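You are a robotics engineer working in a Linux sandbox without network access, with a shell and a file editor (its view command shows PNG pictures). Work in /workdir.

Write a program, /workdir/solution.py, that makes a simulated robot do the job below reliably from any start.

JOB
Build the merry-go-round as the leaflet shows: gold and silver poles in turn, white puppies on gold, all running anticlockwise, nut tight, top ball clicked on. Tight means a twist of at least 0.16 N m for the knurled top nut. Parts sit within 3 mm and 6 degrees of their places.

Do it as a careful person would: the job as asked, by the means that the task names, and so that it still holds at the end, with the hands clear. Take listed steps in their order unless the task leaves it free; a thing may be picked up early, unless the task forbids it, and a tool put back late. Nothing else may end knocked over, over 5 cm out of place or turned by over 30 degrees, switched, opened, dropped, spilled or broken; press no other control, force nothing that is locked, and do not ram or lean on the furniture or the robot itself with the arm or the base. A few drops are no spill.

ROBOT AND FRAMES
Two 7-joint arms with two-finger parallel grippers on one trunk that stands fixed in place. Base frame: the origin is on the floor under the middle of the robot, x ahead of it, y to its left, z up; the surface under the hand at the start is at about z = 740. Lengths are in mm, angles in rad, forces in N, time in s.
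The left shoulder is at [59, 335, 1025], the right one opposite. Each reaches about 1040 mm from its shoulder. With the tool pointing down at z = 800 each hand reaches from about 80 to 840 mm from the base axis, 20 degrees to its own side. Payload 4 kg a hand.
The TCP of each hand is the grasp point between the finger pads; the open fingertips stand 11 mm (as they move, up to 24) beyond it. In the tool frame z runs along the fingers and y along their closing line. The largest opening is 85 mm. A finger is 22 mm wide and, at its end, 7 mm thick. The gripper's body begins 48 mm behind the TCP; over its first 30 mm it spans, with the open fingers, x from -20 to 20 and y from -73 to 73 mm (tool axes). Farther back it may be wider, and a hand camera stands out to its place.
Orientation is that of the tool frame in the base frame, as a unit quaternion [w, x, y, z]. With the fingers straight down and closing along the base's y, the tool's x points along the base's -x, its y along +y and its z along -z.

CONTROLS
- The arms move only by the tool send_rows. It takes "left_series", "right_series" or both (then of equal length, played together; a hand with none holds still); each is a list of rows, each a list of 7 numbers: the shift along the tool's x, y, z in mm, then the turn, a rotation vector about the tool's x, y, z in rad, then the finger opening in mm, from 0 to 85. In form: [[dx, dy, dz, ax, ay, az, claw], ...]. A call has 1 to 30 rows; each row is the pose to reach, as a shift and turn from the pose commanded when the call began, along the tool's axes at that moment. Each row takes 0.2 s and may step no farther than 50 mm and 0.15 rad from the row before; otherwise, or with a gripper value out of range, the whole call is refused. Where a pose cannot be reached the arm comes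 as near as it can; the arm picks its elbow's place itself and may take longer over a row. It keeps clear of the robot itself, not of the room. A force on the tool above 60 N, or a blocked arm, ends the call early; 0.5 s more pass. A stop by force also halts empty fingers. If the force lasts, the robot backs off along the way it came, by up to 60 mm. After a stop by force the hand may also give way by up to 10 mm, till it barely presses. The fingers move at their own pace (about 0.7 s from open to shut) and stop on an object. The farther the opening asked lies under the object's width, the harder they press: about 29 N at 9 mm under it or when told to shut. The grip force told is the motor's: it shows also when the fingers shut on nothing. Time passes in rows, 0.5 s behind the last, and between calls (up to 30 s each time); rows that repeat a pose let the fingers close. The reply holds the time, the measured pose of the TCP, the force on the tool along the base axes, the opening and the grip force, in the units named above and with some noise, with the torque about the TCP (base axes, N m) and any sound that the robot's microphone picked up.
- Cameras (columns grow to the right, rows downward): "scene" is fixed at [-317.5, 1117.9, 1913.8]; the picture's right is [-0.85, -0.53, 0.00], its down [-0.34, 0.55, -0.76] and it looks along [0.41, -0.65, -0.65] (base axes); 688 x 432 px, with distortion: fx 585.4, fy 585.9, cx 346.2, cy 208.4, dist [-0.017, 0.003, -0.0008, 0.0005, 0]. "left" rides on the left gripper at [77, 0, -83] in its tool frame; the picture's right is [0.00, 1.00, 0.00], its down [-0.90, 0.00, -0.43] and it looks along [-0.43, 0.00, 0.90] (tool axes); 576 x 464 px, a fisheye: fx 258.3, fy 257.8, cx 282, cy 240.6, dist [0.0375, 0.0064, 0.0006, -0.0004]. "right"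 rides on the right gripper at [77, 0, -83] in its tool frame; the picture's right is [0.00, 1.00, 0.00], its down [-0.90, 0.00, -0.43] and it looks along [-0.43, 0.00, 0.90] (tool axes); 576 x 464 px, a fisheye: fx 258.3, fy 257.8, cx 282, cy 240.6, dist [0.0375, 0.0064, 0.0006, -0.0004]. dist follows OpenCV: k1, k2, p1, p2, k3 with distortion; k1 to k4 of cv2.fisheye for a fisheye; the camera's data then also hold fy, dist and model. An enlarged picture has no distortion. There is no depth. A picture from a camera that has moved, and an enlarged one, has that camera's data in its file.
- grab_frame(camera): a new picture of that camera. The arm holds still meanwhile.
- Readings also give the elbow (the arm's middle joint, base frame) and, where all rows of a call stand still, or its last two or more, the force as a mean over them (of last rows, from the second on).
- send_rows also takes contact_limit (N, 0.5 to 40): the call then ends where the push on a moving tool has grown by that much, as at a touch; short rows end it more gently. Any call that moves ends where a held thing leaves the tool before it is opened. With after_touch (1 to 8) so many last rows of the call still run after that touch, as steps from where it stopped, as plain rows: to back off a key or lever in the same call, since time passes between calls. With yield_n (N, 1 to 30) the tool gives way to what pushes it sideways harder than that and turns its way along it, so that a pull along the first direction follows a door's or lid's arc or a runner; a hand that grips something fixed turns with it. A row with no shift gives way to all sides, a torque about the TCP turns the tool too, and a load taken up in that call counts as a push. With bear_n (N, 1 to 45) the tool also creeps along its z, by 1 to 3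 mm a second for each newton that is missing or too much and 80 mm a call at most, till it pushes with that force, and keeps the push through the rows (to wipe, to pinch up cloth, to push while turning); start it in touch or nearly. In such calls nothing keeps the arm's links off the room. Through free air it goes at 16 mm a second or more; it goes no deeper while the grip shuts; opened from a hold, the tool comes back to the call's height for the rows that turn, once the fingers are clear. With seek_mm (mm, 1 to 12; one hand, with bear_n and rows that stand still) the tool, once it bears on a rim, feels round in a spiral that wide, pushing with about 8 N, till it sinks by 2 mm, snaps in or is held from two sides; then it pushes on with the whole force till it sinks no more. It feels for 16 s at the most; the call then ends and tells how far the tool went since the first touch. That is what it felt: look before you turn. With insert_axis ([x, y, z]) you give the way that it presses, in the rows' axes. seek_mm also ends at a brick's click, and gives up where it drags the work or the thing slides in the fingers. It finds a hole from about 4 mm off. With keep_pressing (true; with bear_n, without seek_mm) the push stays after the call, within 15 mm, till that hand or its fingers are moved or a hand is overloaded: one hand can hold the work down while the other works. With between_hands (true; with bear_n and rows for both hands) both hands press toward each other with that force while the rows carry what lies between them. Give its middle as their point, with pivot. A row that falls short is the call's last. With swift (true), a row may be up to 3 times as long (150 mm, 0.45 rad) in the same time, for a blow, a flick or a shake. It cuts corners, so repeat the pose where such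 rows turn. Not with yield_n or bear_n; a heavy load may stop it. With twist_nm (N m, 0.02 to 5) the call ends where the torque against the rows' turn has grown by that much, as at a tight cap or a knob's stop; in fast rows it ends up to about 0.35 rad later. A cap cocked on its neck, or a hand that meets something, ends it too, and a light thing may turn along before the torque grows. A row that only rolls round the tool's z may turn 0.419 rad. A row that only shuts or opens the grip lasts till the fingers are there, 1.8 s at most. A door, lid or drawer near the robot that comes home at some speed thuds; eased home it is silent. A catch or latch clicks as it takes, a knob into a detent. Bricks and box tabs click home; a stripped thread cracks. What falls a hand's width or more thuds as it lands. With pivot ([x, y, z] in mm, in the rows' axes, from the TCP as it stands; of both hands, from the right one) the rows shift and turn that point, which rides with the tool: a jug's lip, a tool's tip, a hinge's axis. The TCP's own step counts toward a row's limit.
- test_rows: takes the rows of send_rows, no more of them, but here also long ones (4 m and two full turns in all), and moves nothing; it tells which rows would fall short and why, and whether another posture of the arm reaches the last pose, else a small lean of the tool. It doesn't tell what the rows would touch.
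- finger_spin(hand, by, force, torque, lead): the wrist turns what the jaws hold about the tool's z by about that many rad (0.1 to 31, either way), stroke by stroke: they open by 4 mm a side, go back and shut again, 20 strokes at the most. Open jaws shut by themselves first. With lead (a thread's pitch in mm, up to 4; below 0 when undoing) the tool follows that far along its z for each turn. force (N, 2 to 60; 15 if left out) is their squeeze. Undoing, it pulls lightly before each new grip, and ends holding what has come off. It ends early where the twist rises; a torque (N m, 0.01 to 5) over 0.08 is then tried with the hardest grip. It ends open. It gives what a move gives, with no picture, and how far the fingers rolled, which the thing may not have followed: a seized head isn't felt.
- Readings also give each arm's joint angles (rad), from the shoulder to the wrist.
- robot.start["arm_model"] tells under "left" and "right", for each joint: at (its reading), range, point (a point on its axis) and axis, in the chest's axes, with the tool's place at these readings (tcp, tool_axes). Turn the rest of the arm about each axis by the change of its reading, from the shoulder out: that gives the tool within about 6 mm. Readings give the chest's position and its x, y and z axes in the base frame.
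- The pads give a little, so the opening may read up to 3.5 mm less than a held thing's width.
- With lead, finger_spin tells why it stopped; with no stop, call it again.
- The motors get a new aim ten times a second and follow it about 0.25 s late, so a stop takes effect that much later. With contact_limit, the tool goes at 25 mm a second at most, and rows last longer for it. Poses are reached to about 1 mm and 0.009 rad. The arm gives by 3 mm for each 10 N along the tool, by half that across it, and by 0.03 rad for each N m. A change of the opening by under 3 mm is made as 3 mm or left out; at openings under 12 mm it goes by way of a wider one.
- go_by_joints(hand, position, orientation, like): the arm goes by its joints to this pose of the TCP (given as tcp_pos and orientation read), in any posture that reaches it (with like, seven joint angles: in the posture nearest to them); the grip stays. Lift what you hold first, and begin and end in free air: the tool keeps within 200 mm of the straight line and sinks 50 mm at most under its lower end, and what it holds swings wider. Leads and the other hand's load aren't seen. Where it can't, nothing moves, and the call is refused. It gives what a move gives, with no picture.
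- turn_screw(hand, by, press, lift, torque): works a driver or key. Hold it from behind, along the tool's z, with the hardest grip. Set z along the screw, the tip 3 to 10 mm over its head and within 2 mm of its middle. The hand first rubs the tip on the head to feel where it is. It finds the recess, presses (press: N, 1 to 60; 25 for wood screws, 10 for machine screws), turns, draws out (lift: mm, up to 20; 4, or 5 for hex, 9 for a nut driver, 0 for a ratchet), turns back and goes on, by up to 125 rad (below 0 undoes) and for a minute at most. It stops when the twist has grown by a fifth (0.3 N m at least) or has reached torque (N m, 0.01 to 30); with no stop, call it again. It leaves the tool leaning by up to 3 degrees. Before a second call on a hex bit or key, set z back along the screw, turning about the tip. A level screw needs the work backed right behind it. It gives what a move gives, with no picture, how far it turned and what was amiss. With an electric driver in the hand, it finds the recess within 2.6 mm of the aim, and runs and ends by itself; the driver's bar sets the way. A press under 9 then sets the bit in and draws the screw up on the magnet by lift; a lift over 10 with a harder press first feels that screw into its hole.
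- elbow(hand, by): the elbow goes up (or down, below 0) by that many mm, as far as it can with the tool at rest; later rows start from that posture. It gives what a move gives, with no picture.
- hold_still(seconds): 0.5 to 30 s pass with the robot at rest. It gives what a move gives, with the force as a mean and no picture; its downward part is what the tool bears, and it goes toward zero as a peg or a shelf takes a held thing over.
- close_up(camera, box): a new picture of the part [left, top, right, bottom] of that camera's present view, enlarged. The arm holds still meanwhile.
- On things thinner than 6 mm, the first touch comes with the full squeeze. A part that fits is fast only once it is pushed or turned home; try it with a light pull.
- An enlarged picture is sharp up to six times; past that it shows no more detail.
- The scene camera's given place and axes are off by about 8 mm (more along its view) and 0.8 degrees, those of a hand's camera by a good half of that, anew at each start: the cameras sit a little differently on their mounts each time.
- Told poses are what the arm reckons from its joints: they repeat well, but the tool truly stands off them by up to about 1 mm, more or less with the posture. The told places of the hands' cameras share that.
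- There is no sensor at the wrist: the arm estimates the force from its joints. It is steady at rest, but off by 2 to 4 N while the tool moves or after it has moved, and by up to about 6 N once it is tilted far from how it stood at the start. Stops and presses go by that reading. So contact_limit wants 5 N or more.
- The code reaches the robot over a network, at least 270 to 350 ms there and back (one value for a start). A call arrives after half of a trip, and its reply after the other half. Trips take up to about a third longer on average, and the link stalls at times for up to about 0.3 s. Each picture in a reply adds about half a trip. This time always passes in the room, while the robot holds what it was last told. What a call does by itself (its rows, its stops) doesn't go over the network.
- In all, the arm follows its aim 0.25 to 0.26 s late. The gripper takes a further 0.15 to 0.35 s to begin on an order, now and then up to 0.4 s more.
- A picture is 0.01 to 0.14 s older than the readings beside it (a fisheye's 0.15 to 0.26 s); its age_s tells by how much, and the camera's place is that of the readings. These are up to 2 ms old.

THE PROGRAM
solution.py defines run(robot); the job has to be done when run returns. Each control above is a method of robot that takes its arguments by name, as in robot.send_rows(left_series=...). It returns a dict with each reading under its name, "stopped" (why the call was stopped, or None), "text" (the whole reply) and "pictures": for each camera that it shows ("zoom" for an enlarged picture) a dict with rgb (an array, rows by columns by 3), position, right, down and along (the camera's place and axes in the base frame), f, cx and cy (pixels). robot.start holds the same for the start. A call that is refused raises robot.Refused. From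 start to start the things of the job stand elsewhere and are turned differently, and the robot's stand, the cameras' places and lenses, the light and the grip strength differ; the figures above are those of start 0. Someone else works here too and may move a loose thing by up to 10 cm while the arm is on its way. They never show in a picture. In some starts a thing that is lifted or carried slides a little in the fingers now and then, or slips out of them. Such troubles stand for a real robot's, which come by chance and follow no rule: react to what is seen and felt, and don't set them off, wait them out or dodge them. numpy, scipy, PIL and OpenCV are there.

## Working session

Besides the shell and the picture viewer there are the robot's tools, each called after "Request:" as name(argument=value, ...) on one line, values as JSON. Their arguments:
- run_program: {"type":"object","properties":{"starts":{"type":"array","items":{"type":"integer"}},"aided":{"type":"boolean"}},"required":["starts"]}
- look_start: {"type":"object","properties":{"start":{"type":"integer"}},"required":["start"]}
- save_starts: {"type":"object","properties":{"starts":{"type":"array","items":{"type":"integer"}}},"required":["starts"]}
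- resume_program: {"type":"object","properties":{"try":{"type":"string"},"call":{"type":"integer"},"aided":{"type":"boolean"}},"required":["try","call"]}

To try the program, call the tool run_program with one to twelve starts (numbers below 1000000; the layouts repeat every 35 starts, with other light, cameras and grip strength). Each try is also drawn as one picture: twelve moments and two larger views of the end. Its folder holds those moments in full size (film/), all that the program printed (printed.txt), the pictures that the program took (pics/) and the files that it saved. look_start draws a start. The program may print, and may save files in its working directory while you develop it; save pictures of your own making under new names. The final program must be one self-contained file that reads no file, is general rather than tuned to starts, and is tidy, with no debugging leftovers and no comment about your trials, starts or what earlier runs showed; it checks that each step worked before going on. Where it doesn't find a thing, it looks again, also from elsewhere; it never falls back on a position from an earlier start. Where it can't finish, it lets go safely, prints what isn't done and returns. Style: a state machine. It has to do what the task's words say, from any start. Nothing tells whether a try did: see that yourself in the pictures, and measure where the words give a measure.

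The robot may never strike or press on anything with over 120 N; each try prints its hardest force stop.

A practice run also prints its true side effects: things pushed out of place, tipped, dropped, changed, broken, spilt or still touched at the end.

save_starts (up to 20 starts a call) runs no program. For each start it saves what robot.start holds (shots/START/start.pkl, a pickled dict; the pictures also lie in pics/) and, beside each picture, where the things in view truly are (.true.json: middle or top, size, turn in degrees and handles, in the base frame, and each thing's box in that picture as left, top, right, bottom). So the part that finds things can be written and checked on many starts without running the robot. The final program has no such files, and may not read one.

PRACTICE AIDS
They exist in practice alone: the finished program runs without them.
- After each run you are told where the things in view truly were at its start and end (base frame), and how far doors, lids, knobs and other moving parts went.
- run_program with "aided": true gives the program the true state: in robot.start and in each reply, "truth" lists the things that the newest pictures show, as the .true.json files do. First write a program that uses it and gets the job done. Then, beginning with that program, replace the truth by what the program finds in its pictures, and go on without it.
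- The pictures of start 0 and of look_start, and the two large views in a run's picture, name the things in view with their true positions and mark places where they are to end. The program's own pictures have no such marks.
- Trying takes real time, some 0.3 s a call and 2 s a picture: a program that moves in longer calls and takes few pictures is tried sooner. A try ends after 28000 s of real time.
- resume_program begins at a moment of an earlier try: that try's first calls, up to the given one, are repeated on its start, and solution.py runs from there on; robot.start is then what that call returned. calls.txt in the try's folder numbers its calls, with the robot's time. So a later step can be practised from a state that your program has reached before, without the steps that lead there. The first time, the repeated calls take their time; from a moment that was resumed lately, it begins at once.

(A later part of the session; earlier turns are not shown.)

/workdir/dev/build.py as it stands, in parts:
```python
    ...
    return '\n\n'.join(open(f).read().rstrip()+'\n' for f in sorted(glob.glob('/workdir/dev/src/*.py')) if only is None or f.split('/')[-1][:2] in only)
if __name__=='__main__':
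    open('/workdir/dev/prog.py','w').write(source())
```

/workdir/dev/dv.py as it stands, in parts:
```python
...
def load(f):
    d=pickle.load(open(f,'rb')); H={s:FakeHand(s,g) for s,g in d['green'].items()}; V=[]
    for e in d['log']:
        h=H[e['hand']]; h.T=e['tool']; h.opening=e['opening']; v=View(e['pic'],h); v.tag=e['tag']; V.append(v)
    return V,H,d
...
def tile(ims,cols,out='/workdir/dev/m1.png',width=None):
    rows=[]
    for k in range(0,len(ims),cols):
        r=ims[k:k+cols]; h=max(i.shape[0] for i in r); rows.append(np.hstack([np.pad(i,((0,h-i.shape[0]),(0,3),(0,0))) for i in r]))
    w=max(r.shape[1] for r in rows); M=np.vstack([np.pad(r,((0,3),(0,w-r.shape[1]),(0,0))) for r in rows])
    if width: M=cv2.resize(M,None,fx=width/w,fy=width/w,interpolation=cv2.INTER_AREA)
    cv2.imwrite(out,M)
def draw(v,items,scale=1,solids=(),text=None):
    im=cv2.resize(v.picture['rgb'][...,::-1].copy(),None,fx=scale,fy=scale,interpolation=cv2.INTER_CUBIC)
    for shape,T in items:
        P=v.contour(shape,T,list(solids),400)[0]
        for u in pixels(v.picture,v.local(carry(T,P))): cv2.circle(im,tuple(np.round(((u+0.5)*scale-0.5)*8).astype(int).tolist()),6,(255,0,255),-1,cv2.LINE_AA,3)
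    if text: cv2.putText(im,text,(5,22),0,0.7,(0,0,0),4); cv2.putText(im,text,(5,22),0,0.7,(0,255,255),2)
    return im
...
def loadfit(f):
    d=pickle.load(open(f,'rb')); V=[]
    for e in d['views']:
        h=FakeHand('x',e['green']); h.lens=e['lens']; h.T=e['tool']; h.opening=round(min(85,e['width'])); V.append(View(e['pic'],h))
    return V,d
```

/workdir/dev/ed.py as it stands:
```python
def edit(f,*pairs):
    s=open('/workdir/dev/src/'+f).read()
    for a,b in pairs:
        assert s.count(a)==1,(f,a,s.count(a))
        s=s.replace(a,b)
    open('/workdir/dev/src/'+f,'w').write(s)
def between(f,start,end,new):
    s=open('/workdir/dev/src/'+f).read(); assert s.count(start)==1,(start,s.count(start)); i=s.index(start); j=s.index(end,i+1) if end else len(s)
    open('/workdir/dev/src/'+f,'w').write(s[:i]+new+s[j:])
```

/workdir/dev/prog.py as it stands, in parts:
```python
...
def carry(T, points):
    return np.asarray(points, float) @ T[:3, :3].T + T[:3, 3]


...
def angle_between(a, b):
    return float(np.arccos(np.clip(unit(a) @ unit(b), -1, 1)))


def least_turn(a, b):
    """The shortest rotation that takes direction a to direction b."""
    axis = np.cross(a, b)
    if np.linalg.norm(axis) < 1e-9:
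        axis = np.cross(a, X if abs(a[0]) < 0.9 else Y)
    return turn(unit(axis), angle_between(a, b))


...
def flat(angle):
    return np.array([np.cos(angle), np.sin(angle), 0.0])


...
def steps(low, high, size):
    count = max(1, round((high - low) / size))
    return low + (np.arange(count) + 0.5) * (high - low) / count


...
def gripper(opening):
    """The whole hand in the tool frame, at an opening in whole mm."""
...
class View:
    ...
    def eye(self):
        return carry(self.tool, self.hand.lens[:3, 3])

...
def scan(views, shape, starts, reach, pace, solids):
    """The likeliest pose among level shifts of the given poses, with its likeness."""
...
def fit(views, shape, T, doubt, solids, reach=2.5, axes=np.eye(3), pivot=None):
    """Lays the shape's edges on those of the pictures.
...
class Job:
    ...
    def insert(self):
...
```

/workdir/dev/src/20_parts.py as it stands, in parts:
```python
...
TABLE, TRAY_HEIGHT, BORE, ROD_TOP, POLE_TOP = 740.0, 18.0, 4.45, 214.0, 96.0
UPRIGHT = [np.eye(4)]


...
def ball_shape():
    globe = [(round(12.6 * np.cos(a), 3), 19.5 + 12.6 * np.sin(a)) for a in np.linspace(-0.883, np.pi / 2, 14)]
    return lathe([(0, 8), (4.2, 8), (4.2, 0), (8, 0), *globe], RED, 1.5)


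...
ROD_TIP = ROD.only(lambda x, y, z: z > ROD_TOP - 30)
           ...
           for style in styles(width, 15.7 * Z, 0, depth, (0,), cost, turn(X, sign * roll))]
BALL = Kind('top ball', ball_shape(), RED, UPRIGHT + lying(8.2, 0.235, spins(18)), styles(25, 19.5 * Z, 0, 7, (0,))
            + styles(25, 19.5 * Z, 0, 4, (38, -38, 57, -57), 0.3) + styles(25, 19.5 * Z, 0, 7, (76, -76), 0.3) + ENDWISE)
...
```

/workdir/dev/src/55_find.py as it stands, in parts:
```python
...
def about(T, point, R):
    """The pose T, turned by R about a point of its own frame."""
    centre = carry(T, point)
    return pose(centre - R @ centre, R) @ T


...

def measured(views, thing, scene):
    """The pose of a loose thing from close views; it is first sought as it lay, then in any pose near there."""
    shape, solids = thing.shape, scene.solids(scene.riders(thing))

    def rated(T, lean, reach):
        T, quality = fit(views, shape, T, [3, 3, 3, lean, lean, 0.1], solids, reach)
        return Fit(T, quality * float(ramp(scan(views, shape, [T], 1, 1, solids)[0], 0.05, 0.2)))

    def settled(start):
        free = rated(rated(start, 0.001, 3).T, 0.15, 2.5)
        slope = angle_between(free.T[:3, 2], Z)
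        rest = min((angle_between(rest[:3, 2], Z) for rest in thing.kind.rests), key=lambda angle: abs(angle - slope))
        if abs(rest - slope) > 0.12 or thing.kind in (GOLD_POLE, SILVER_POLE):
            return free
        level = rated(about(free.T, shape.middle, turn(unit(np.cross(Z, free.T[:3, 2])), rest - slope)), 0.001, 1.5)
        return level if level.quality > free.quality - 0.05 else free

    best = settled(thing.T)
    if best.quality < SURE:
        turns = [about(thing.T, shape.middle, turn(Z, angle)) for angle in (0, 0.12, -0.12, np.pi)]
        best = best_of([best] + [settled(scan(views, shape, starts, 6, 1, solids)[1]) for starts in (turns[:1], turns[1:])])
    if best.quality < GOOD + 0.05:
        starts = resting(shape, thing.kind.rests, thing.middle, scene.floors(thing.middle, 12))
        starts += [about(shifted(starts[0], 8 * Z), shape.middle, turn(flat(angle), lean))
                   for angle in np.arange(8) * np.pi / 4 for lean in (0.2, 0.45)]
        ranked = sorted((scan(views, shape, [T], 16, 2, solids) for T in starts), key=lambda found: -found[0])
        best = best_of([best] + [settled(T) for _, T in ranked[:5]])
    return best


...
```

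```bash
cd /workdir/dev; cat > /tmp/e2.py <<'EOF'
import sys; sys.path.insert(0,'/workdir/dev')
from ed import *
edit('20_parts.py',
("""    globe = [(round(12.6 * np.cos(a), 3), 19.5 + 12.6 * np.sin(a))""","""    globe = [(round(12.6 * np.cos(a), 3), GLOBE[2] + 12.6 * np.sin(a))"""),
("UPRIGHT = [np.eye(4)]\n","UPRIGHT, GLOBE = [np.eye(4)], 19.5 * Z\n"))
edit('55_find.py',
("def measured(","""def with_neck(views, T, solids):
    \"\"\"The fit of the top ball whose globe is where T has it, but whose neck may point any way.\"\"\"
    ways = [z * Z + np.sqrt(1 - z * z) * flat(2.4 * k) for k, z in enumerate(steps(-1, 1, 0.0125))]
    starts = [T] + [about(T, GLOBE, least_turn(T[:3, 2], way)) for way in ways]
    return fit(views, BALL.shape, scan(views, BALL.shape, starts, 0, 1, solids)[1], [1, 1, 1, 0.2, 0.2, 0.2], solids, 3, pivot=GLOBE)


def measured("""))
EOF
python3 /tmp/e2.py; python3 build.py; cat > t24.py <<'EOF'
"""ball neck tests on saved fits"""
from dv import *
import glob,prog as P
np.set_printoptions(precision=1,suppress=True,linewidth=170)
SH={k.name:k.shape for k in vars(P).values() if isinstance(k,Kind)}; SH['rod tip']=ROD_TIP
def solids(d): return [(SH[n],T) for n,T in d['solids']]
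def fits(pattern,test):
    for f in sorted(glob.glob(pattern)):
        d=pickle.load(open(f,'rb'))
        if 'tag' in d and test(d): yield (f,*loadfit(f))
if __name__=='__main__':
    ims=[]
    for f,V,d in fits('/workdir/runs/026_*/fits/[12]*.pkl',lambda d:d['shape']=='top ball' and (d['tag'] in('meas','held') or d['state']=='check')):
        if 'start2/' in f and int(f[-7:-4])>160: continue
        t=time.time()
        if d['tag']=='held': V[0].screens=[(gripper(round(d['views'][0]['width']-1.5)),V[0].tool)]
        T,q=with_neck(V,d['found'],solids(d)); name=f.split('start')[1].replace('/fits/',':')[:-4]
        print(name,d['tag'],d['state'],f"q={q:.2f} lean={np.degrees(angle_between(T[:3,2],Z)):.0f} turn={np.degrees(angle_between(T[:3,2],d['found'][:3,2])):.0f}",carry(T,GLOBE),round(time.time()-t,1))
        if q<0.9 or d['tag']!='meas' and angle_between(T[:3,2],d['found'][:3,2])>0.1: ims+=[cv2.resize(draw(v,[(BALL.shape,T)],1,solids(d),f'{name} {q:.2f}'),(290,290)) for v in V]
    tile(ims[:25],5)
EOF
python3 t24.py
```

```text
10:176 meas inspect q=0.93 lean=102 turn=17 [ 556.5 -434.2  751.7] 3.6
10:178 meas inspect q=0.97 lean=102 turn=0 [ 556.4 -434.3  751.7] 3.8
10:179 meas inspect q=0.95 lean=102 turn=0 [ 556.4 -434.5  751.6] 3.7
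10:181 held insert q=1.00 lean=77 turn=1 [402.8 -80.8 763.4] 4.1
10:183 meas inspect q=0.98 lean=76 turn=0 [403.1 -79.1 752.6] 3.0
10:185 held insert q=0.61 lean=156 turn=166 [580.3 -23.2 973.3] 3.3
10:187 loc check q=0.35 lean=179 turn=179 [581.5 -23.2 962.7] 1.5
10:188 loc check q=0.47 lean=94 turn=94 [578.9 -23.5 966.3] 2.4
10:189 meas inspect q=0.97 lean=76 turn=1 [481.6  15.9 753. ] 3.9
10:190 meas inspect q=0.96 lean=76 turn=1 [481.7  16.5 753. ] 4.0
10:192 held insert q=0.87 lean=79 turn=2 [427.2 438.8 765.2] 3.6
10:194 meas inspect q=0.93 lean=75 turn=2 [421.6 436.  753.2] 2.7
10:196 held insert q=0.90 lean=93 turn=93 [579.8 -23.8 982.8] 4.1
10:199 held insert q=0.96 lean=59 turn=59 [580.3 -24.5 984.7] 4.2
10:201 loc check q=1.00 lean=20 turn=20 [580.2 -22.9 966.4] 2.9
10:205 loc check q=1.00 lean=0 turn=0 [580.7 -22.7 965.8] 2.3
11:161 meas inspect q=0.94 lean=102 turn=0 [ 443.6 -443.2  751.1] 3.5
11:163 held insert q=0.99 lean=0 turn=0 [495.6 -43.7 984.9] 4.2
11:165 loc check q=0.99 lean=0 turn=0 [495.8 -43.1 966.8] 3.1
11:169 loc check q=0.97 lean=36 turn=36 [496.4 -42.8 964.3] 2.3
12:161 meas inspect q=0.94 lean=102 turn=44 [ 381.1 -366.7  752. ] 3.1
12:164 meas inspect q=0.94 lean=101 turn=159 [ 381.1 -366.3  752.1] 3.1
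12:166 held insert q=0.76 lean=64 turn=64 [457.6  54.6 982.1] 3.8
12:168 loc check q=0.67 lean=70 turn=70 [457.7  55.1 966.5] 2.8
12:172 loc check q=0.96 lean=11 turn=11 [457.6  55.2 965.3] 3.2
13:154 meas inspect q=0.95 lean=75 turn=2 [ 433.9 -362.4  752.8] 3.1
13:156 held insert q=0.89 lean=60 turn=59 [334.8  64.9 984.2] 4.0
13:158 loc check q=1.00 lean=18 turn=18 [335.4  65.  966.8] 3.0
13:162 loc check q=0.99 lean=0 turn=0 [334.6  64.6 965.3] 2.4
16:149 meas inspect q=0.92 lean=102 turn=109 [ 268.1 -379.3  752.5] 7.0
16:151 meas inspect q=0.75 lean=79 turn=72 [ 266.9 -379.1  752.7] 3.3
16:154 meas inspect q=0.95 lean=102 turn=25 [ 271.2 -384.2  752.3] 4.0
16:155 meas inspect q=0.91 lean=102 turn=111 [ 271.  -384.3  752.2] 4.7
16:158 meas inspect q=0.98 lean=102 turn=21 [ 271.3 -384.4  752.1] 6.3
16:159 meas inspect q=0.98 lean=101 turn=5 [ 271.  -384.3  752.1] 5.2
16:161 held insert q=0.97 lean=80 turn=4 [ 663.3 -220.5  763.4] 4.8
16:163 meas inspect q=0.95 lean=75 turn=2 [ 662.3 -218.9  752.8] 3.4
16:165 held insert q=0.98 lean=59 turn=59 [396.4   8.6 984.8] 5.1
16:167 loc check q=0.91 lean=33 turn=33 [396.1   8.7 966.4] 3.8
16:171 loc check q=0.99 lean=18 turn=18 [395.5   9.4 965.3] 2.5
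2:156 meas inspect q=0.70 lean=75 turn=80 [ 565.  -400.6  770.1] 4.8
2:159 meas inspect q=0.79 lean=21 turn=40 [ 565.7 -396.7  769.5] 5.9
4:149 meas inspect q=0.90 lean=101 turn=27 [ 538.5 -415.9  751.9] 4.0
4:151 meas inspect q=0.92 lean=101 turn=22 [ 538.4 -415.8  751.7] 4.0
4:154 meas inspect q=0.92 lean=100 turn=19 [ 539.2 -416.   752.3] 4.0
4:157 meas inspect q=0.94 lean=101 turn=28 [ 539.  -415.8  751.8] 4.0
4:159 held insert q=0.67 lean=19 turn=19 [560.7   9.4 984.1] 5.0
4:161 loc check q=0.42 lean=6 turn=6 [563.7  10.1 965.3] 2.3
4:162 loc check q=0.20 lean=112 turn=112 [561.2   9.5 969.7] 3.5
6:236 meas inspect q=0.90 lean=0 turn=0 [ 424.8 -288.5  777.7] 4.7
6:238 held insert q=0.96 lean=2 turn=2 [454.   71.6 984. ] 5.1
6:240 loc check q=0.97 lean=1 turn=1 [453.8  72.  966.6] 2.3
6:244 loc check q=0.99 lean=22 turn=22 [453.7  71.8 964.9] 2.9
9:166 meas inspect q=0.90 lean=102 turn=127 [ 282.1 -396.2  769.7] 5.3
9:168 held insert q=0.79 lean=58 turn=47 [426.1 -62.7 984.9] 4.8
9:170 loc check q=0.83 lean=4 turn=4 [425.3 -62.1 967.3] 3.1
```

View /workdir/dev/m1.png

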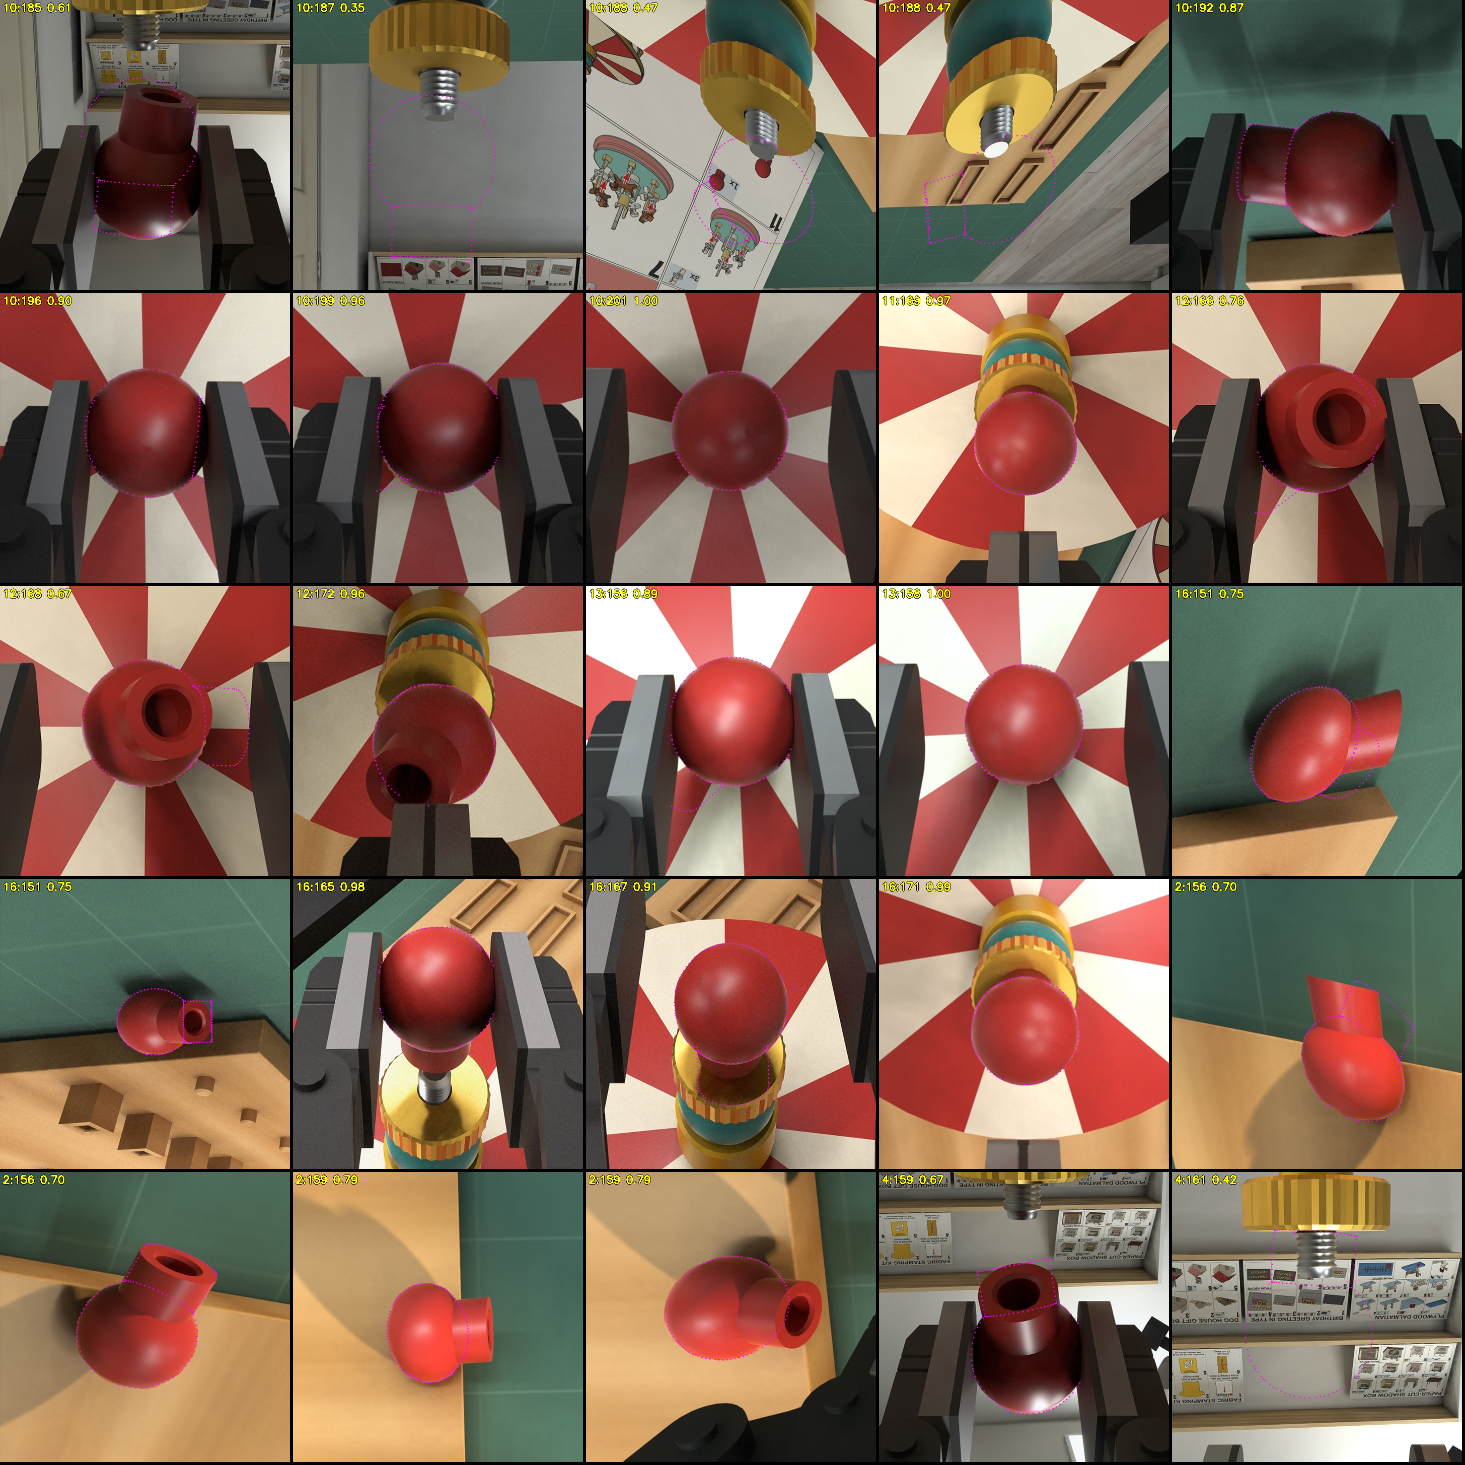

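```bash
cd /workdir; ls; cat solution.py; ls dev dev/src; wc -l dev/src/*.py; ls runs | tail -20
```

```text
dev
pics
runs
shots
solution.py
start0
import sys; sys.path.insert(0,'/workdir/dev')
import harness
def run(robot):
    harness.go(robot)
dev:
__pycache__
build.py
cal1.py
cal2.py
col1.py
core0.py
corr7.pkl
dims.py
dims2.py
dims3.py
dv.py
ed.py
exp_ball.py
grip1.py
harness.py
lib0.py
m1.png
m2.png
mont.py
ortho0.py
prog.py
showlog.py
sl.py
src
src_v2
src_v3
summ.py
t1.py
t10.py
t11.py
t12.py
t13.py
t14.py
t15.py
t16.py
t17.py
t18.py
t19.py
t2.py
t20.py
t21.py
t22.py
t23.py
t24.py
t3.py
t4.py
t5.py
t6.py
t7.py
t8.py
t9.py
t_arm.py
t_c.py
t_show.py

dev/src:
00_header.py
10_geometry.py
15_arm.py
20_parts.py
30_vision.py
50_hand.py
55_find.py
60_plan.py
70_job.py
    14 dev/src/00_header.py
   290 dev/src/10_geometry.py
   121 dev/src/15_arm.py
   178 dev/src/20_parts.py
   272 dev/src/30_vision.py
   260 dev/src/50_hand.py
   164 dev/src/55_find.py
   138 dev/src/60_plan.py
   609 dev/src/70_job.py
  2046 total
025_start41
025_start43
025_start44
025_start45
025_start46
025_start47
025_start48
025_start51
026_start10
026_start11
026_start12
026_start13
026_start15
026_start16
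026_start2
026_start3
026_start4
026_start6
026_start8
026_start9
```

```bash
cd /workdir/dev/src; cat 00_header.py 10_geometry.py 15_arm.py
```

```text
"""Builds the puppy merry-go-round as its leaflet shows.

Every part has a geometric model. The hand cameras find the parts by colour and then measure them by
fitting the models' edges to close pictures. Grips, views and paths are chosen by testing a model of
the gripper against those of the things. The class Job at the end is the state machine.
"""
import contextlib
import functools
import itertools
from collections import Counter, namedtuple

import cv2
import numpy as np
from scipy.spatial.transform import Rotation
# ---------------------------------------------------------------- geometry

X, Y, Z = np.eye(3)
RED, TEAL, GOLD, WHITE, BROWN, WOOD, GREEN, PLAIN, STRIPED = range(9)


def unit(v):
    v = np.asarray(v, float)
    return v / np.maximum(np.linalg.norm(v, axis=-1, keepdims=True), 1e-9)


def turn(axis, angle):
    return Rotation.from_rotvec(np.asarray(axis, float) * angle).as_matrix()


def rotvec(R):
    return Rotation.from_matrix(R).as_rotvec()


def orthonormal(R):
    return Rotation.from_matrix(R).as_matrix()


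def pose(p=(0, 0, 0), R=np.eye(3)):
    T = np.eye(4)
    T[:3, :3], T[:3, 3] = R, p
    return T


def inverse(T):
    return pose(-T[:3, :3].T @ T[:3, 3], T[:3, :3].T)


def carry(T, points):
    return np.asarray(points, float) @ T[:3, :3].T + T[:3, 3]


def shifted(T, by):
    return pose(T[:3, 3] + by, T[:3, :3])


def angle_between(a, b):
    return float(np.arccos(np.clip(unit(a) @ unit(b), -1, 1)))


def least_turn(a, b):
    """The shortest rotation that takes direction a to direction b."""
    axis = np.cross(a, b)
    if np.linalg.norm(axis) < 1e-9:
        axis = np.cross(a, X if abs(a[0]) < 0.9 else Y)
    return turn(unit(axis), angle_between(a, b))


def heading(v):
    return float(np.arctan2(v[1], v[0]))


def wrap(angle, period=2 * np.pi):
    return (angle + period / 2) % period - period / 2


def flat(angle):
    return np.array([np.cos(angle), np.sin(angle), 0.0])


def thin_out(count, most):
    return np.unique(np.linspace(0, count - 1, min(count, most)).astype(int))


def steps(low, high, size):
    count = max(1, round((high - low) / size))
    return low + (np.arange(count) + 0.5) * (high - low) / count


def samples(*columns):
    return np.stack(np.broadcast_arrays(*columns), 1)


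class Outline:
    """A closed polygon with its signed distance field."""
    CELL, MARGIN = 0.25, 24.0

    def __init__(self, corners):
        self.corners = np.array(corners, float)
        ahead = np.roll(self.corners, -1, axis=0)
        if (self.corners[:, 0] * ahead[:, 1] - self.corners[:, 1] * ahead[:, 0]).sum() < 0:
            self.corners = self.corners[::-1]
        self.sides = np.roll(self.corners, -1, axis=0) - self.corners
        self.normals = unit(self.sides[:, ::-1] * [1, -1])
        self.low, self.high = self.corners.min(0) - self.MARGIN, self.corners.max(0) + self.MARGIN
        width, height = np.ceil((self.high - self.low) / self.CELL).astype(int) + 1
        mask = np.zeros((height, width), np.uint8)
        cv2.fillPoly(mask, [np.round((self.corners - self.low) / self.CELL * 16).astype(np.int32)], 1, shift=4)
        outside = cv2.distanceTransform(1 - mask, cv2.DIST_L2, 5)
        inside = cv2.distanceTransform(mask, cv2.DIST_L2, 5)
        self.field = (outside - inside + mask) * self.CELL

    def about_axis(self):
        """For the profile of a solid body: one that has no side along the axis."""
        return Outline([(r or -30, z) for r, z in self.corners]) if self.corners[:, 0].min() == 0 else self

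    def distance(self, u, v):
        cu, cv = np.clip(u, self.low[0], self.high[0]), np.clip(v, self.low[1], self.high[1])
        near = self.field[((cv - self.low[1]) / self.CELL + 0.5).astype(int),
                          ((cu - self.low[0]) / self.CELL + 0.5).astype(int)]
        return near + np.hypot(u - cu, v - cv)

    def walk(self, spacing):
        """Points along the sides, each with the number of its side."""
        counts = np.maximum(1, np.round(np.linalg.norm(self.sides, axis=1) / spacing)).astype(int)
        side = np.repeat(np.arange(len(counts)), counts)
        share = np.concatenate([(np.arange(n) + 0.5) / n for n in counts])
        return self.corners[side] + self.sides[side] * share[:, None], side


class Shape:
    """A rigid body: distance fields, edge samples and coloured surface samples.

    An edge sample is a point, its tangent and the normals of its two faces; a surface sample is a
    point and its normal.
    """

    def __init__(self, fields, edges, skin, colours):
        self.fields, self.edges, self.skin, self.colours = fields, edges, skin, colours
        points = skin[:, 0]
        self.middle, self.half = (points.max(0) + points.min(0)) / 2, (points.max(0) - points.min(0)) / 2
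        self.radius = np.linalg.norm(points - self.middle, axis=1).max() + 2

    def __add__(self, other):
        return Shape(self.fields + other.fields, np.concatenate([self.edges, other.edges]),
                     np.concatenate([self.skin, other.skin]), np.concatenate([self.colours, other.colours]))

    def at(self, T):
        def move(samples):
            moved = samples @ T[:3, :3].T
            moved[:, 0] += T[:3, 3]
            return moved
        back = inverse(T)
        return Shape([(field, frame @ back) for field, frame in self.fields],
                     move(self.edges), move(self.skin), self.colours)

    def painted(self, colour, where):
        """The same body with another colour on the surface points that `where` picks."""
        return Shape(self.fields, self.edges, self.skin, np.where(where(*self.skin[:, 0].T), colour, self.colours))

    def only(self, where):
        """The same body, to be looked for only by the edges and surface points that `where` picks."""
        return Shape(self.fields, self.edges[where(*self.edges[:, 0].T)], *[a[where(*self.skin[:, 0].T)] for a in (self.skin, self.colours)])

    def plain(self):
        """The same body, as an obstacle that is not looked for."""
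        return Shape(self.fields, self.edges[:0], self.skin, np.full(len(self.skin), PLAIN))

    def distance(self, points):
        return np.min([field(carry(frame, points)) for field, frame in self.fields], axis=0)

    def hides(self, points, eye):
        """Which of the points lie behind this body, seen from the eye."""
        way = unit(eye - points)
        along = ((self.middle - points) * way).sum(1)
        miss = np.linalg.norm(points + along[:, None] * way - self.middle, axis=1)
        hidden = np.zeros(len(points), bool)
        travelled = np.maximum(0.8, along - self.radius)
        end = np.minimum(along + self.radius, np.linalg.norm(eye - points, axis=1) - 30)
        live = np.flatnonzero((miss < self.radius) & (travelled < end))
        for step in range(30):
            if not len(live):
                break
            gap = self.distance(points[live] + way[live] * travelled[live, None])
            hidden[live] = gap < -0.3
            travelled[live] += np.maximum(gap, 0.8 + 0.1 * step)
            live = live[~hidden[live] & (travelled[live] < end[live])]
        return hidden

    def contour(self, eye, most, wanted):
        """Wanted edge points seen from the eye, the direction across each, and which ones are silhouette."""
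        point, tangent, first, second = self.edges.transpose(1, 0, 2)
        sight = eye - point
        a, b = (first * sight).sum(1) > 0, (second * sight).sum(1) > 0
        crease = (first * second).sum(1) < np.cos(0.5)
        pick = np.flatnonzero((a != b) | (crease & a))
        pick = pick[wanted(point[pick])]
        pick = pick[thin_out(len(pick), 2 * most)]
        pick = pick[~self.hides(point[pick] + 0.3 * unit(first[pick] + second[pick]), eye)]
        pick = pick[thin_out(len(pick), most)]
        across = unit(np.cross(tangent[pick], sight[pick]))
        across *= np.where((across * (first[pick] + second[pick])).sum(1) < 0, -1, 1)[:, None]
        return point[pick], across, (a != b)[pick]

    def face(self, eye, most, wanted):
        """Wanted surface points well seen from the eye, their colours, and which share of all they stand for."""
        point, normal = self.skin.transpose(1, 0, 2)
        facing = np.flatnonzero((normal * unit(eye - point)).sum(1) > 0.35)
        pick = np.random.default_rng(0).permutation(facing[wanted(point[facing])])
        share, pick = len(pick) / max(len(facing), 1), pick[:2 * most]
        pick = pick[~self.hides(point[pick] + 0.3 * normal[pick], eye)][:most]
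        return point[pick], self.colours[pick], share


def lathe(profile, colour=PLAIN, spacing=2.0):
    """A body turned about z from a closed profile of (radius, height) corners."""
    outline = Outline(profile)
    section = outline.about_axis()

    def ring(vector, angles):
        return np.c_[vector[0] * np.cos(angles), vector[0] * np.sin(angles), np.full(len(angles), vector[1])]

    def spread(radius):
        return np.linspace(0, 2 * np.pi, int(max(12, 2 * np.pi * radius / spacing)), endpoint=False)

    edges, skin = [], []
    for k, corner in enumerate(outline.corners):
        if corner[0] > 0:
            angles = spread(1.5 * corner[0])
            edges.append(np.stack([ring(corner, angles), ring((1, 0), angles + np.pi / 2),
                                   ring(outline.normals[k - 1], angles), ring(outline.normals[k], angles)], 1))
    angles = np.linspace(0, 2 * np.pi, 72, endpoint=False)
    for point, k in zip(*outline.walk(spacing / 1.5)):
        if point[0] > 0 and outline.normals[k, 0] > 0.1:
            edges.append(np.stack([ring(point, angles), ring(unit(outline.sides[k]), angles),
                                   ring(outline.normals[k], angles - np.pi / 72),
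                                   ring(outline.normals[k], angles + np.pi / 72)], 1))
    for point, k in zip(*outline.walk(spacing)):
        if point[0] > 0:
            skin.append(np.stack([ring(point, spread(point[0])), ring(outline.normals[k], spread(point[0]))], 1))
    skin = np.concatenate(skin)
    return Shape([(lambda p: section.distance(np.hypot(p[:, 0], p[:, 1]), p[:, 2]), np.eye(4))],
                 np.concatenate(edges), skin, np.full(len(skin), colour))


def square(profile, colour=PLAIN, spacing=1.5):
    """A body of square section about z from a closed profile of (half width, height) corners."""
    outline = Outline(profile)
    section = outline.about_axis()
    edges, skin = [], []
    for k, (half, z) in enumerate(outline.corners):
        if half > 0:
            (r0, z0), (r1, z1) = outline.normals[k - 1], outline.normals[k]
            edges.append(samples(samples(half, steps(-half, half, spacing / 1.5), z), Y, [r0, 0, z0], [r1, 0, z1]))
    for (half, z), k in zip(*outline.walk(spacing)):
        if half > 0:
            (dr, dz), (nr, nz) = outline.sides[k], outline.normals[k]
            edges.append(np.array([[[half, half, z], unit([dr, dr, dz]), [nr, 0, nz], [0, nr, nz]]]))
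            skin.append(samples(samples(half, steps(-half, half, spacing), z), [nr, 0, nz]))
    edges, skin = (np.concatenate([np.concatenate(side) @ turn(Z, k * np.pi / 2) for k in range(4)]) for side in (edges, skin))
    return Shape([(lambda p: section.distance(np.abs(p[:, :2]).max(1), p[:, 2]), np.eye(4))],
                 edges, skin, np.full(len(skin), colour))


def prism(corners, half_width, colour=PLAIN, spacing=2.0):
    """A body drawn out along y from an outline of (x, z) corners."""
    outline = Outline(corners)

    def lift(points, y):
        points = np.atleast_2d(points)
        return np.stack(np.broadcast_arrays(points[:, 0], y, points[:, 1]), 1)

    def field(p):
        across, along = outline.distance(p[:, 0], p[:, 2]), np.abs(p[:, 1]) - half_width
        return np.hypot(np.maximum(across, 0), np.maximum(along, 0)) + np.minimum(np.maximum(across, along), 0)

    (x0, z0), (x1, z1) = outline.corners.min(0), outline.corners.max(0)
    grid = np.stack(np.meshgrid(steps(x0, x1, spacing), steps(z0, z1, spacing)), -1).reshape(-1, 2)
    grid = grid[outline.distance(*grid.T) < 0]
    rim, side = outline.walk(spacing / 1.5)
    edges, skin = [], []
    for sign in (-1, 1):
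        edges.append(samples(lift(rim, sign * half_width), lift(unit(outline.sides[side]), 0),
                             lift(outline.normals[side], 0), sign * Y))
        skin.append(samples(lift(grid, sign * half_width), sign * Y))
    for y in steps(-half_width, half_width, spacing / 1.5):
        edges.append(samples(lift(outline.corners, y), Y, lift(np.roll(outline.normals, 1, 0), 0),
                             lift(outline.normals, 0)))
    rim, side = outline.walk(spacing)
    for y in steps(-half_width, half_width, spacing):
        skin.append(samples(lift(rim, y), lift(outline.normals[side], 0)))
    skin = np.concatenate(skin)
    return Shape([(field, np.eye(4))], np.concatenate(edges), skin, np.full(len(skin), colour))


def block(half_x, half_y, bottom, top, colour=PLAIN, spacing=2.0):
    return prism([(-half_x, bottom), (half_x, bottom), (half_x, top), (-half_x, top)], half_y, colour, spacing)


def tube(bore, radius, bottom, top, colour=PLAIN, spacing=2.0):
    return lathe([(bore, bottom), (radius, bottom), (radius, top), (bore, top)], colour, spacing)


def joined(shapes):
    return functools.reduce(Shape.__add__, shapes)
# ---------------------------------------------------------------- arms

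LENS = pose([76.8, 0, -82.7], turn(Y, -np.radians(25.5)) @ turn(Z, np.pi / 2))


def tool_axes(yaw, tilt=0.0):
    """Fingers down and the camera toward the robot, then tilted (the camera rises) and turned."""
    return turn(Z, yaw) @ np.diag([-1.0, 1, -1]) @ turn(Y, tilt)


def fingertip(opening):
    """How far the fingertips stand beyond the TCP."""
    return np.sqrt(57.5 ** 2 - (opening / 2 - 5.7) ** 2) - 33


def bar(start, end, half_x, half_thickness, spacing):
    """A link with blunt ends between two (y, z) points of the tool frame."""
    start, end = np.array([0, *start]), np.array([0, *end])
    length, t = np.linalg.norm(end - start), half_thickness
    corners = [(-t, -0.4 * t), (-0.4 * t, -t), (0.4 * t, -t), (t, -0.4 * t)]
    corners += [(-x, length - z) for x, z in corners]
    along = unit(end - start)
    return prism(corners, half_x, spacing=spacing).at(pose(start, np.column_stack([np.cross(X, along), X, along])))


@functools.cache
def gripper_body():
    palm = prism([(-20, -48), (20, -48), (41, -80), (41, -100), (-41, -100), (-41, -80)], 20, spacing=5)
    wrist = lathe([(0, -76), (20, -76), (32, -93), (39, -95), (39, -142), (46, -150), (46, -356), (0, -356)], spacing=9)
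    return (palm.at(pose(R=turn(Z, np.pi / 2))) + wrist + block(12, 21, -123, -82, spacing=4).at(pose([-37, 0, 0]))
            + block(18, 17, -30, -4, spacing=5).at(LENS) + prism([(37, -128), (37, -113), (70, -98), (70, -113)], 12, spacing=6)
            + block(24, 47, -176, -128, spacing=8).at(pose([59, 0, 0])))


@functools.cache
def gripper(opening):
    """The whole hand in the tool frame, at an opening in whole mm."""
    pad, tip = opening / 2, fingertip(opening)
    knuckle = (55 + 7 * opening / 85, -63 - 24 * opening / 85)
    finger = (block(11, 3.75, tip - 37.5, tip, spacing=2.5).at(pose([0, pad + 3.75, 0]))
              + block(9, 3, tip - 40, tip - 5, spacing=3).at(pose([0, pad + 10, 0]))
              + bar((13.2, -77), (pad + 7.5, tip - 45), 19.5, 6.5, 4)
              + bar((pad + 25.5, tip - 51), knuckle, 13.5, 6.5, 4)
              + bar((pad + 9, tip - 44), (pad + 25.5, tip - 51), 13.5, 6, 5)
              + bar((30, -83), knuckle, 13.5, 6.5, 6))
    return gripper_body() + finger + finger.at(pose(R=turn(Z, np.pi)))


class Arm:
    """The kinematics of one arm, from the robot's own model of it."""
    SWIVELS = np.radians(np.arange(-84, 85, 7.0))

    def __init__(self, model, chest):
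        self.rest, (self.low, self.high) = np.array(model['at']), np.array(model['range']).T
        self.points, self.axes = carry(chest, model['point']), unit(model['axis']) @ chest[:3, :3].T
        self.tool = chest @ pose(model['tcp'], orthonormal(np.transpose(model['tool_axes'])))
        self.shoulder, elbow, wrist = self.points[1::2]
        self.side = np.sign(self.shoulder[1])
        self.columns = np.array([self.shoulder, self.shoulder * [1, -1, 1], chest[:3, 3]])[:, :2]
        self.upper, self.lower, self.hand = np.linalg.norm(np.diff([self.shoulder, elbow, wrist, self.tool[:3, 3]], axis=0), axis=1)
        rough = self.chain(unit(elbow - self.shoulder)[None], unit(wrist - elbow)[None], self.tool)
        self.signs = np.sign((rough[0, 1:-1] * self.axes).sum(1))
        rough[0, 1:-1] = self.axes * self.signs[:, None]
        self.rest_twists = self.twists(rough)[0]

    @staticmethod
    def chain(upper, lower, tool):
        first = unit(np.cross(Z, upper))
        first *= np.where(first[:, 1:2] < 0, -1, 1)
        return np.stack(np.broadcast_arrays(Y, Z, first, upper, unit(np.cross(upper, lower)), lower,
                                            unit(np.cross(lower, tool[:3, 2])), tool[:3, 2], tool[:3, 1]), 1)

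    @staticmethod
    def twists(chain):
        before, axis, after = chain[:, :-2], chain[:, 1:-1], chain[:, 2:]
        return np.arctan2((np.cross(before, after) * axis).sum(-1), (before * after).sum(-1))

    def forward(self, angles):
        """The tool's pose and the places of shoulder, elbow and wrist."""
        T, joints = np.eye(4), []
        for point, axis, angle in zip(self.points, self.axes, angles - self.rest):
            joints.append(carry(T, point))
            R = turn(axis, angle)
            T = T @ pose(point - R @ point, R)
        return T @ self.tool, np.array(joints[1::2])

    def postures(self, T):
        """For each swivel of the elbow, joint angles near those that give the pose, and their strain."""
        wrist = T[:3, 3] - self.hand * T[:3, 2]
        span, way = np.linalg.norm(wrist - self.shoulder), unit(wrist - self.shoulder)
        along = (span ** 2 + self.upper ** 2 - self.lower ** 2) / (2 * span)
        if not self.upper - self.lower < span < self.upper + self.lower - 12 or np.linalg.norm(self.columns - wrist[:2], axis=1).min() < 165:
            return np.zeros((len(self.SWIVELS), 7)), np.full(len(self.SWIVELS), np.inf)
        up = unit(Z - way * way[2])
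        out = np.outer(np.cos(self.SWIVELS), up) + np.outer(np.sin(self.SWIVELS), np.cross(way, up))
        elbow = self.shoulder + along * way + np.sqrt(self.upper ** 2 - along ** 2) * out
        twists = self.twists(self.chain(unit(elbow - self.shoulder), unit(wrist - elbow), T))
        angles = wrap(self.rest + self.signs * (twists - self.rest_twists))
        room = np.minimum(angles - self.low, self.high - angles)
        inward = self.side * (self.shoulder[1] - elbow[:, 1])
        strain = (3 * np.exp(-room / 0.18).sum(1) + 0.6 * self.SWIVELS ** 2 + 0.1 * angles[:, 0] ** 2
                  + (np.maximum(inward, 0) / 200) ** 2)
        free = (elbow[:, 2] > 1080) & (np.linalg.norm(elbow[:, :2] - self.columns[2], axis=1) > 130)
        return angles, np.where((room.min(1) > 0.09) & free, strain, np.inf)

    def posture(self, poses, now=None):
        """The easiest joint angles for the first pose from which the others follow, and the strain."""
        angles, strains = zip(*map(self.postures, poses))
        strain = np.max(strains, axis=0)
        for before, after in zip(angles, angles[1:]):
            strain[np.abs(after - before)[:, 3:].max(1) > 1.6] = np.inf
        if now is not None:
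            strain = strain + 0.25 * np.abs(angles[0] - now).max(1)
        return angles[0][strain.argmin()], strain.min()

    def nearest(self, T, now):
        """The joint angles for the pose that lie nearest to the present ones, if any lie near."""
        angles, _ = self.postures(T)
        usable = ((angles > self.low) & (angles < self.high)).all(1)
        gap = np.where(usable, np.abs(angles - now).max(1), np.inf)
        return angles[gap.argmin()] if gap.min() < 1.4 else None
```

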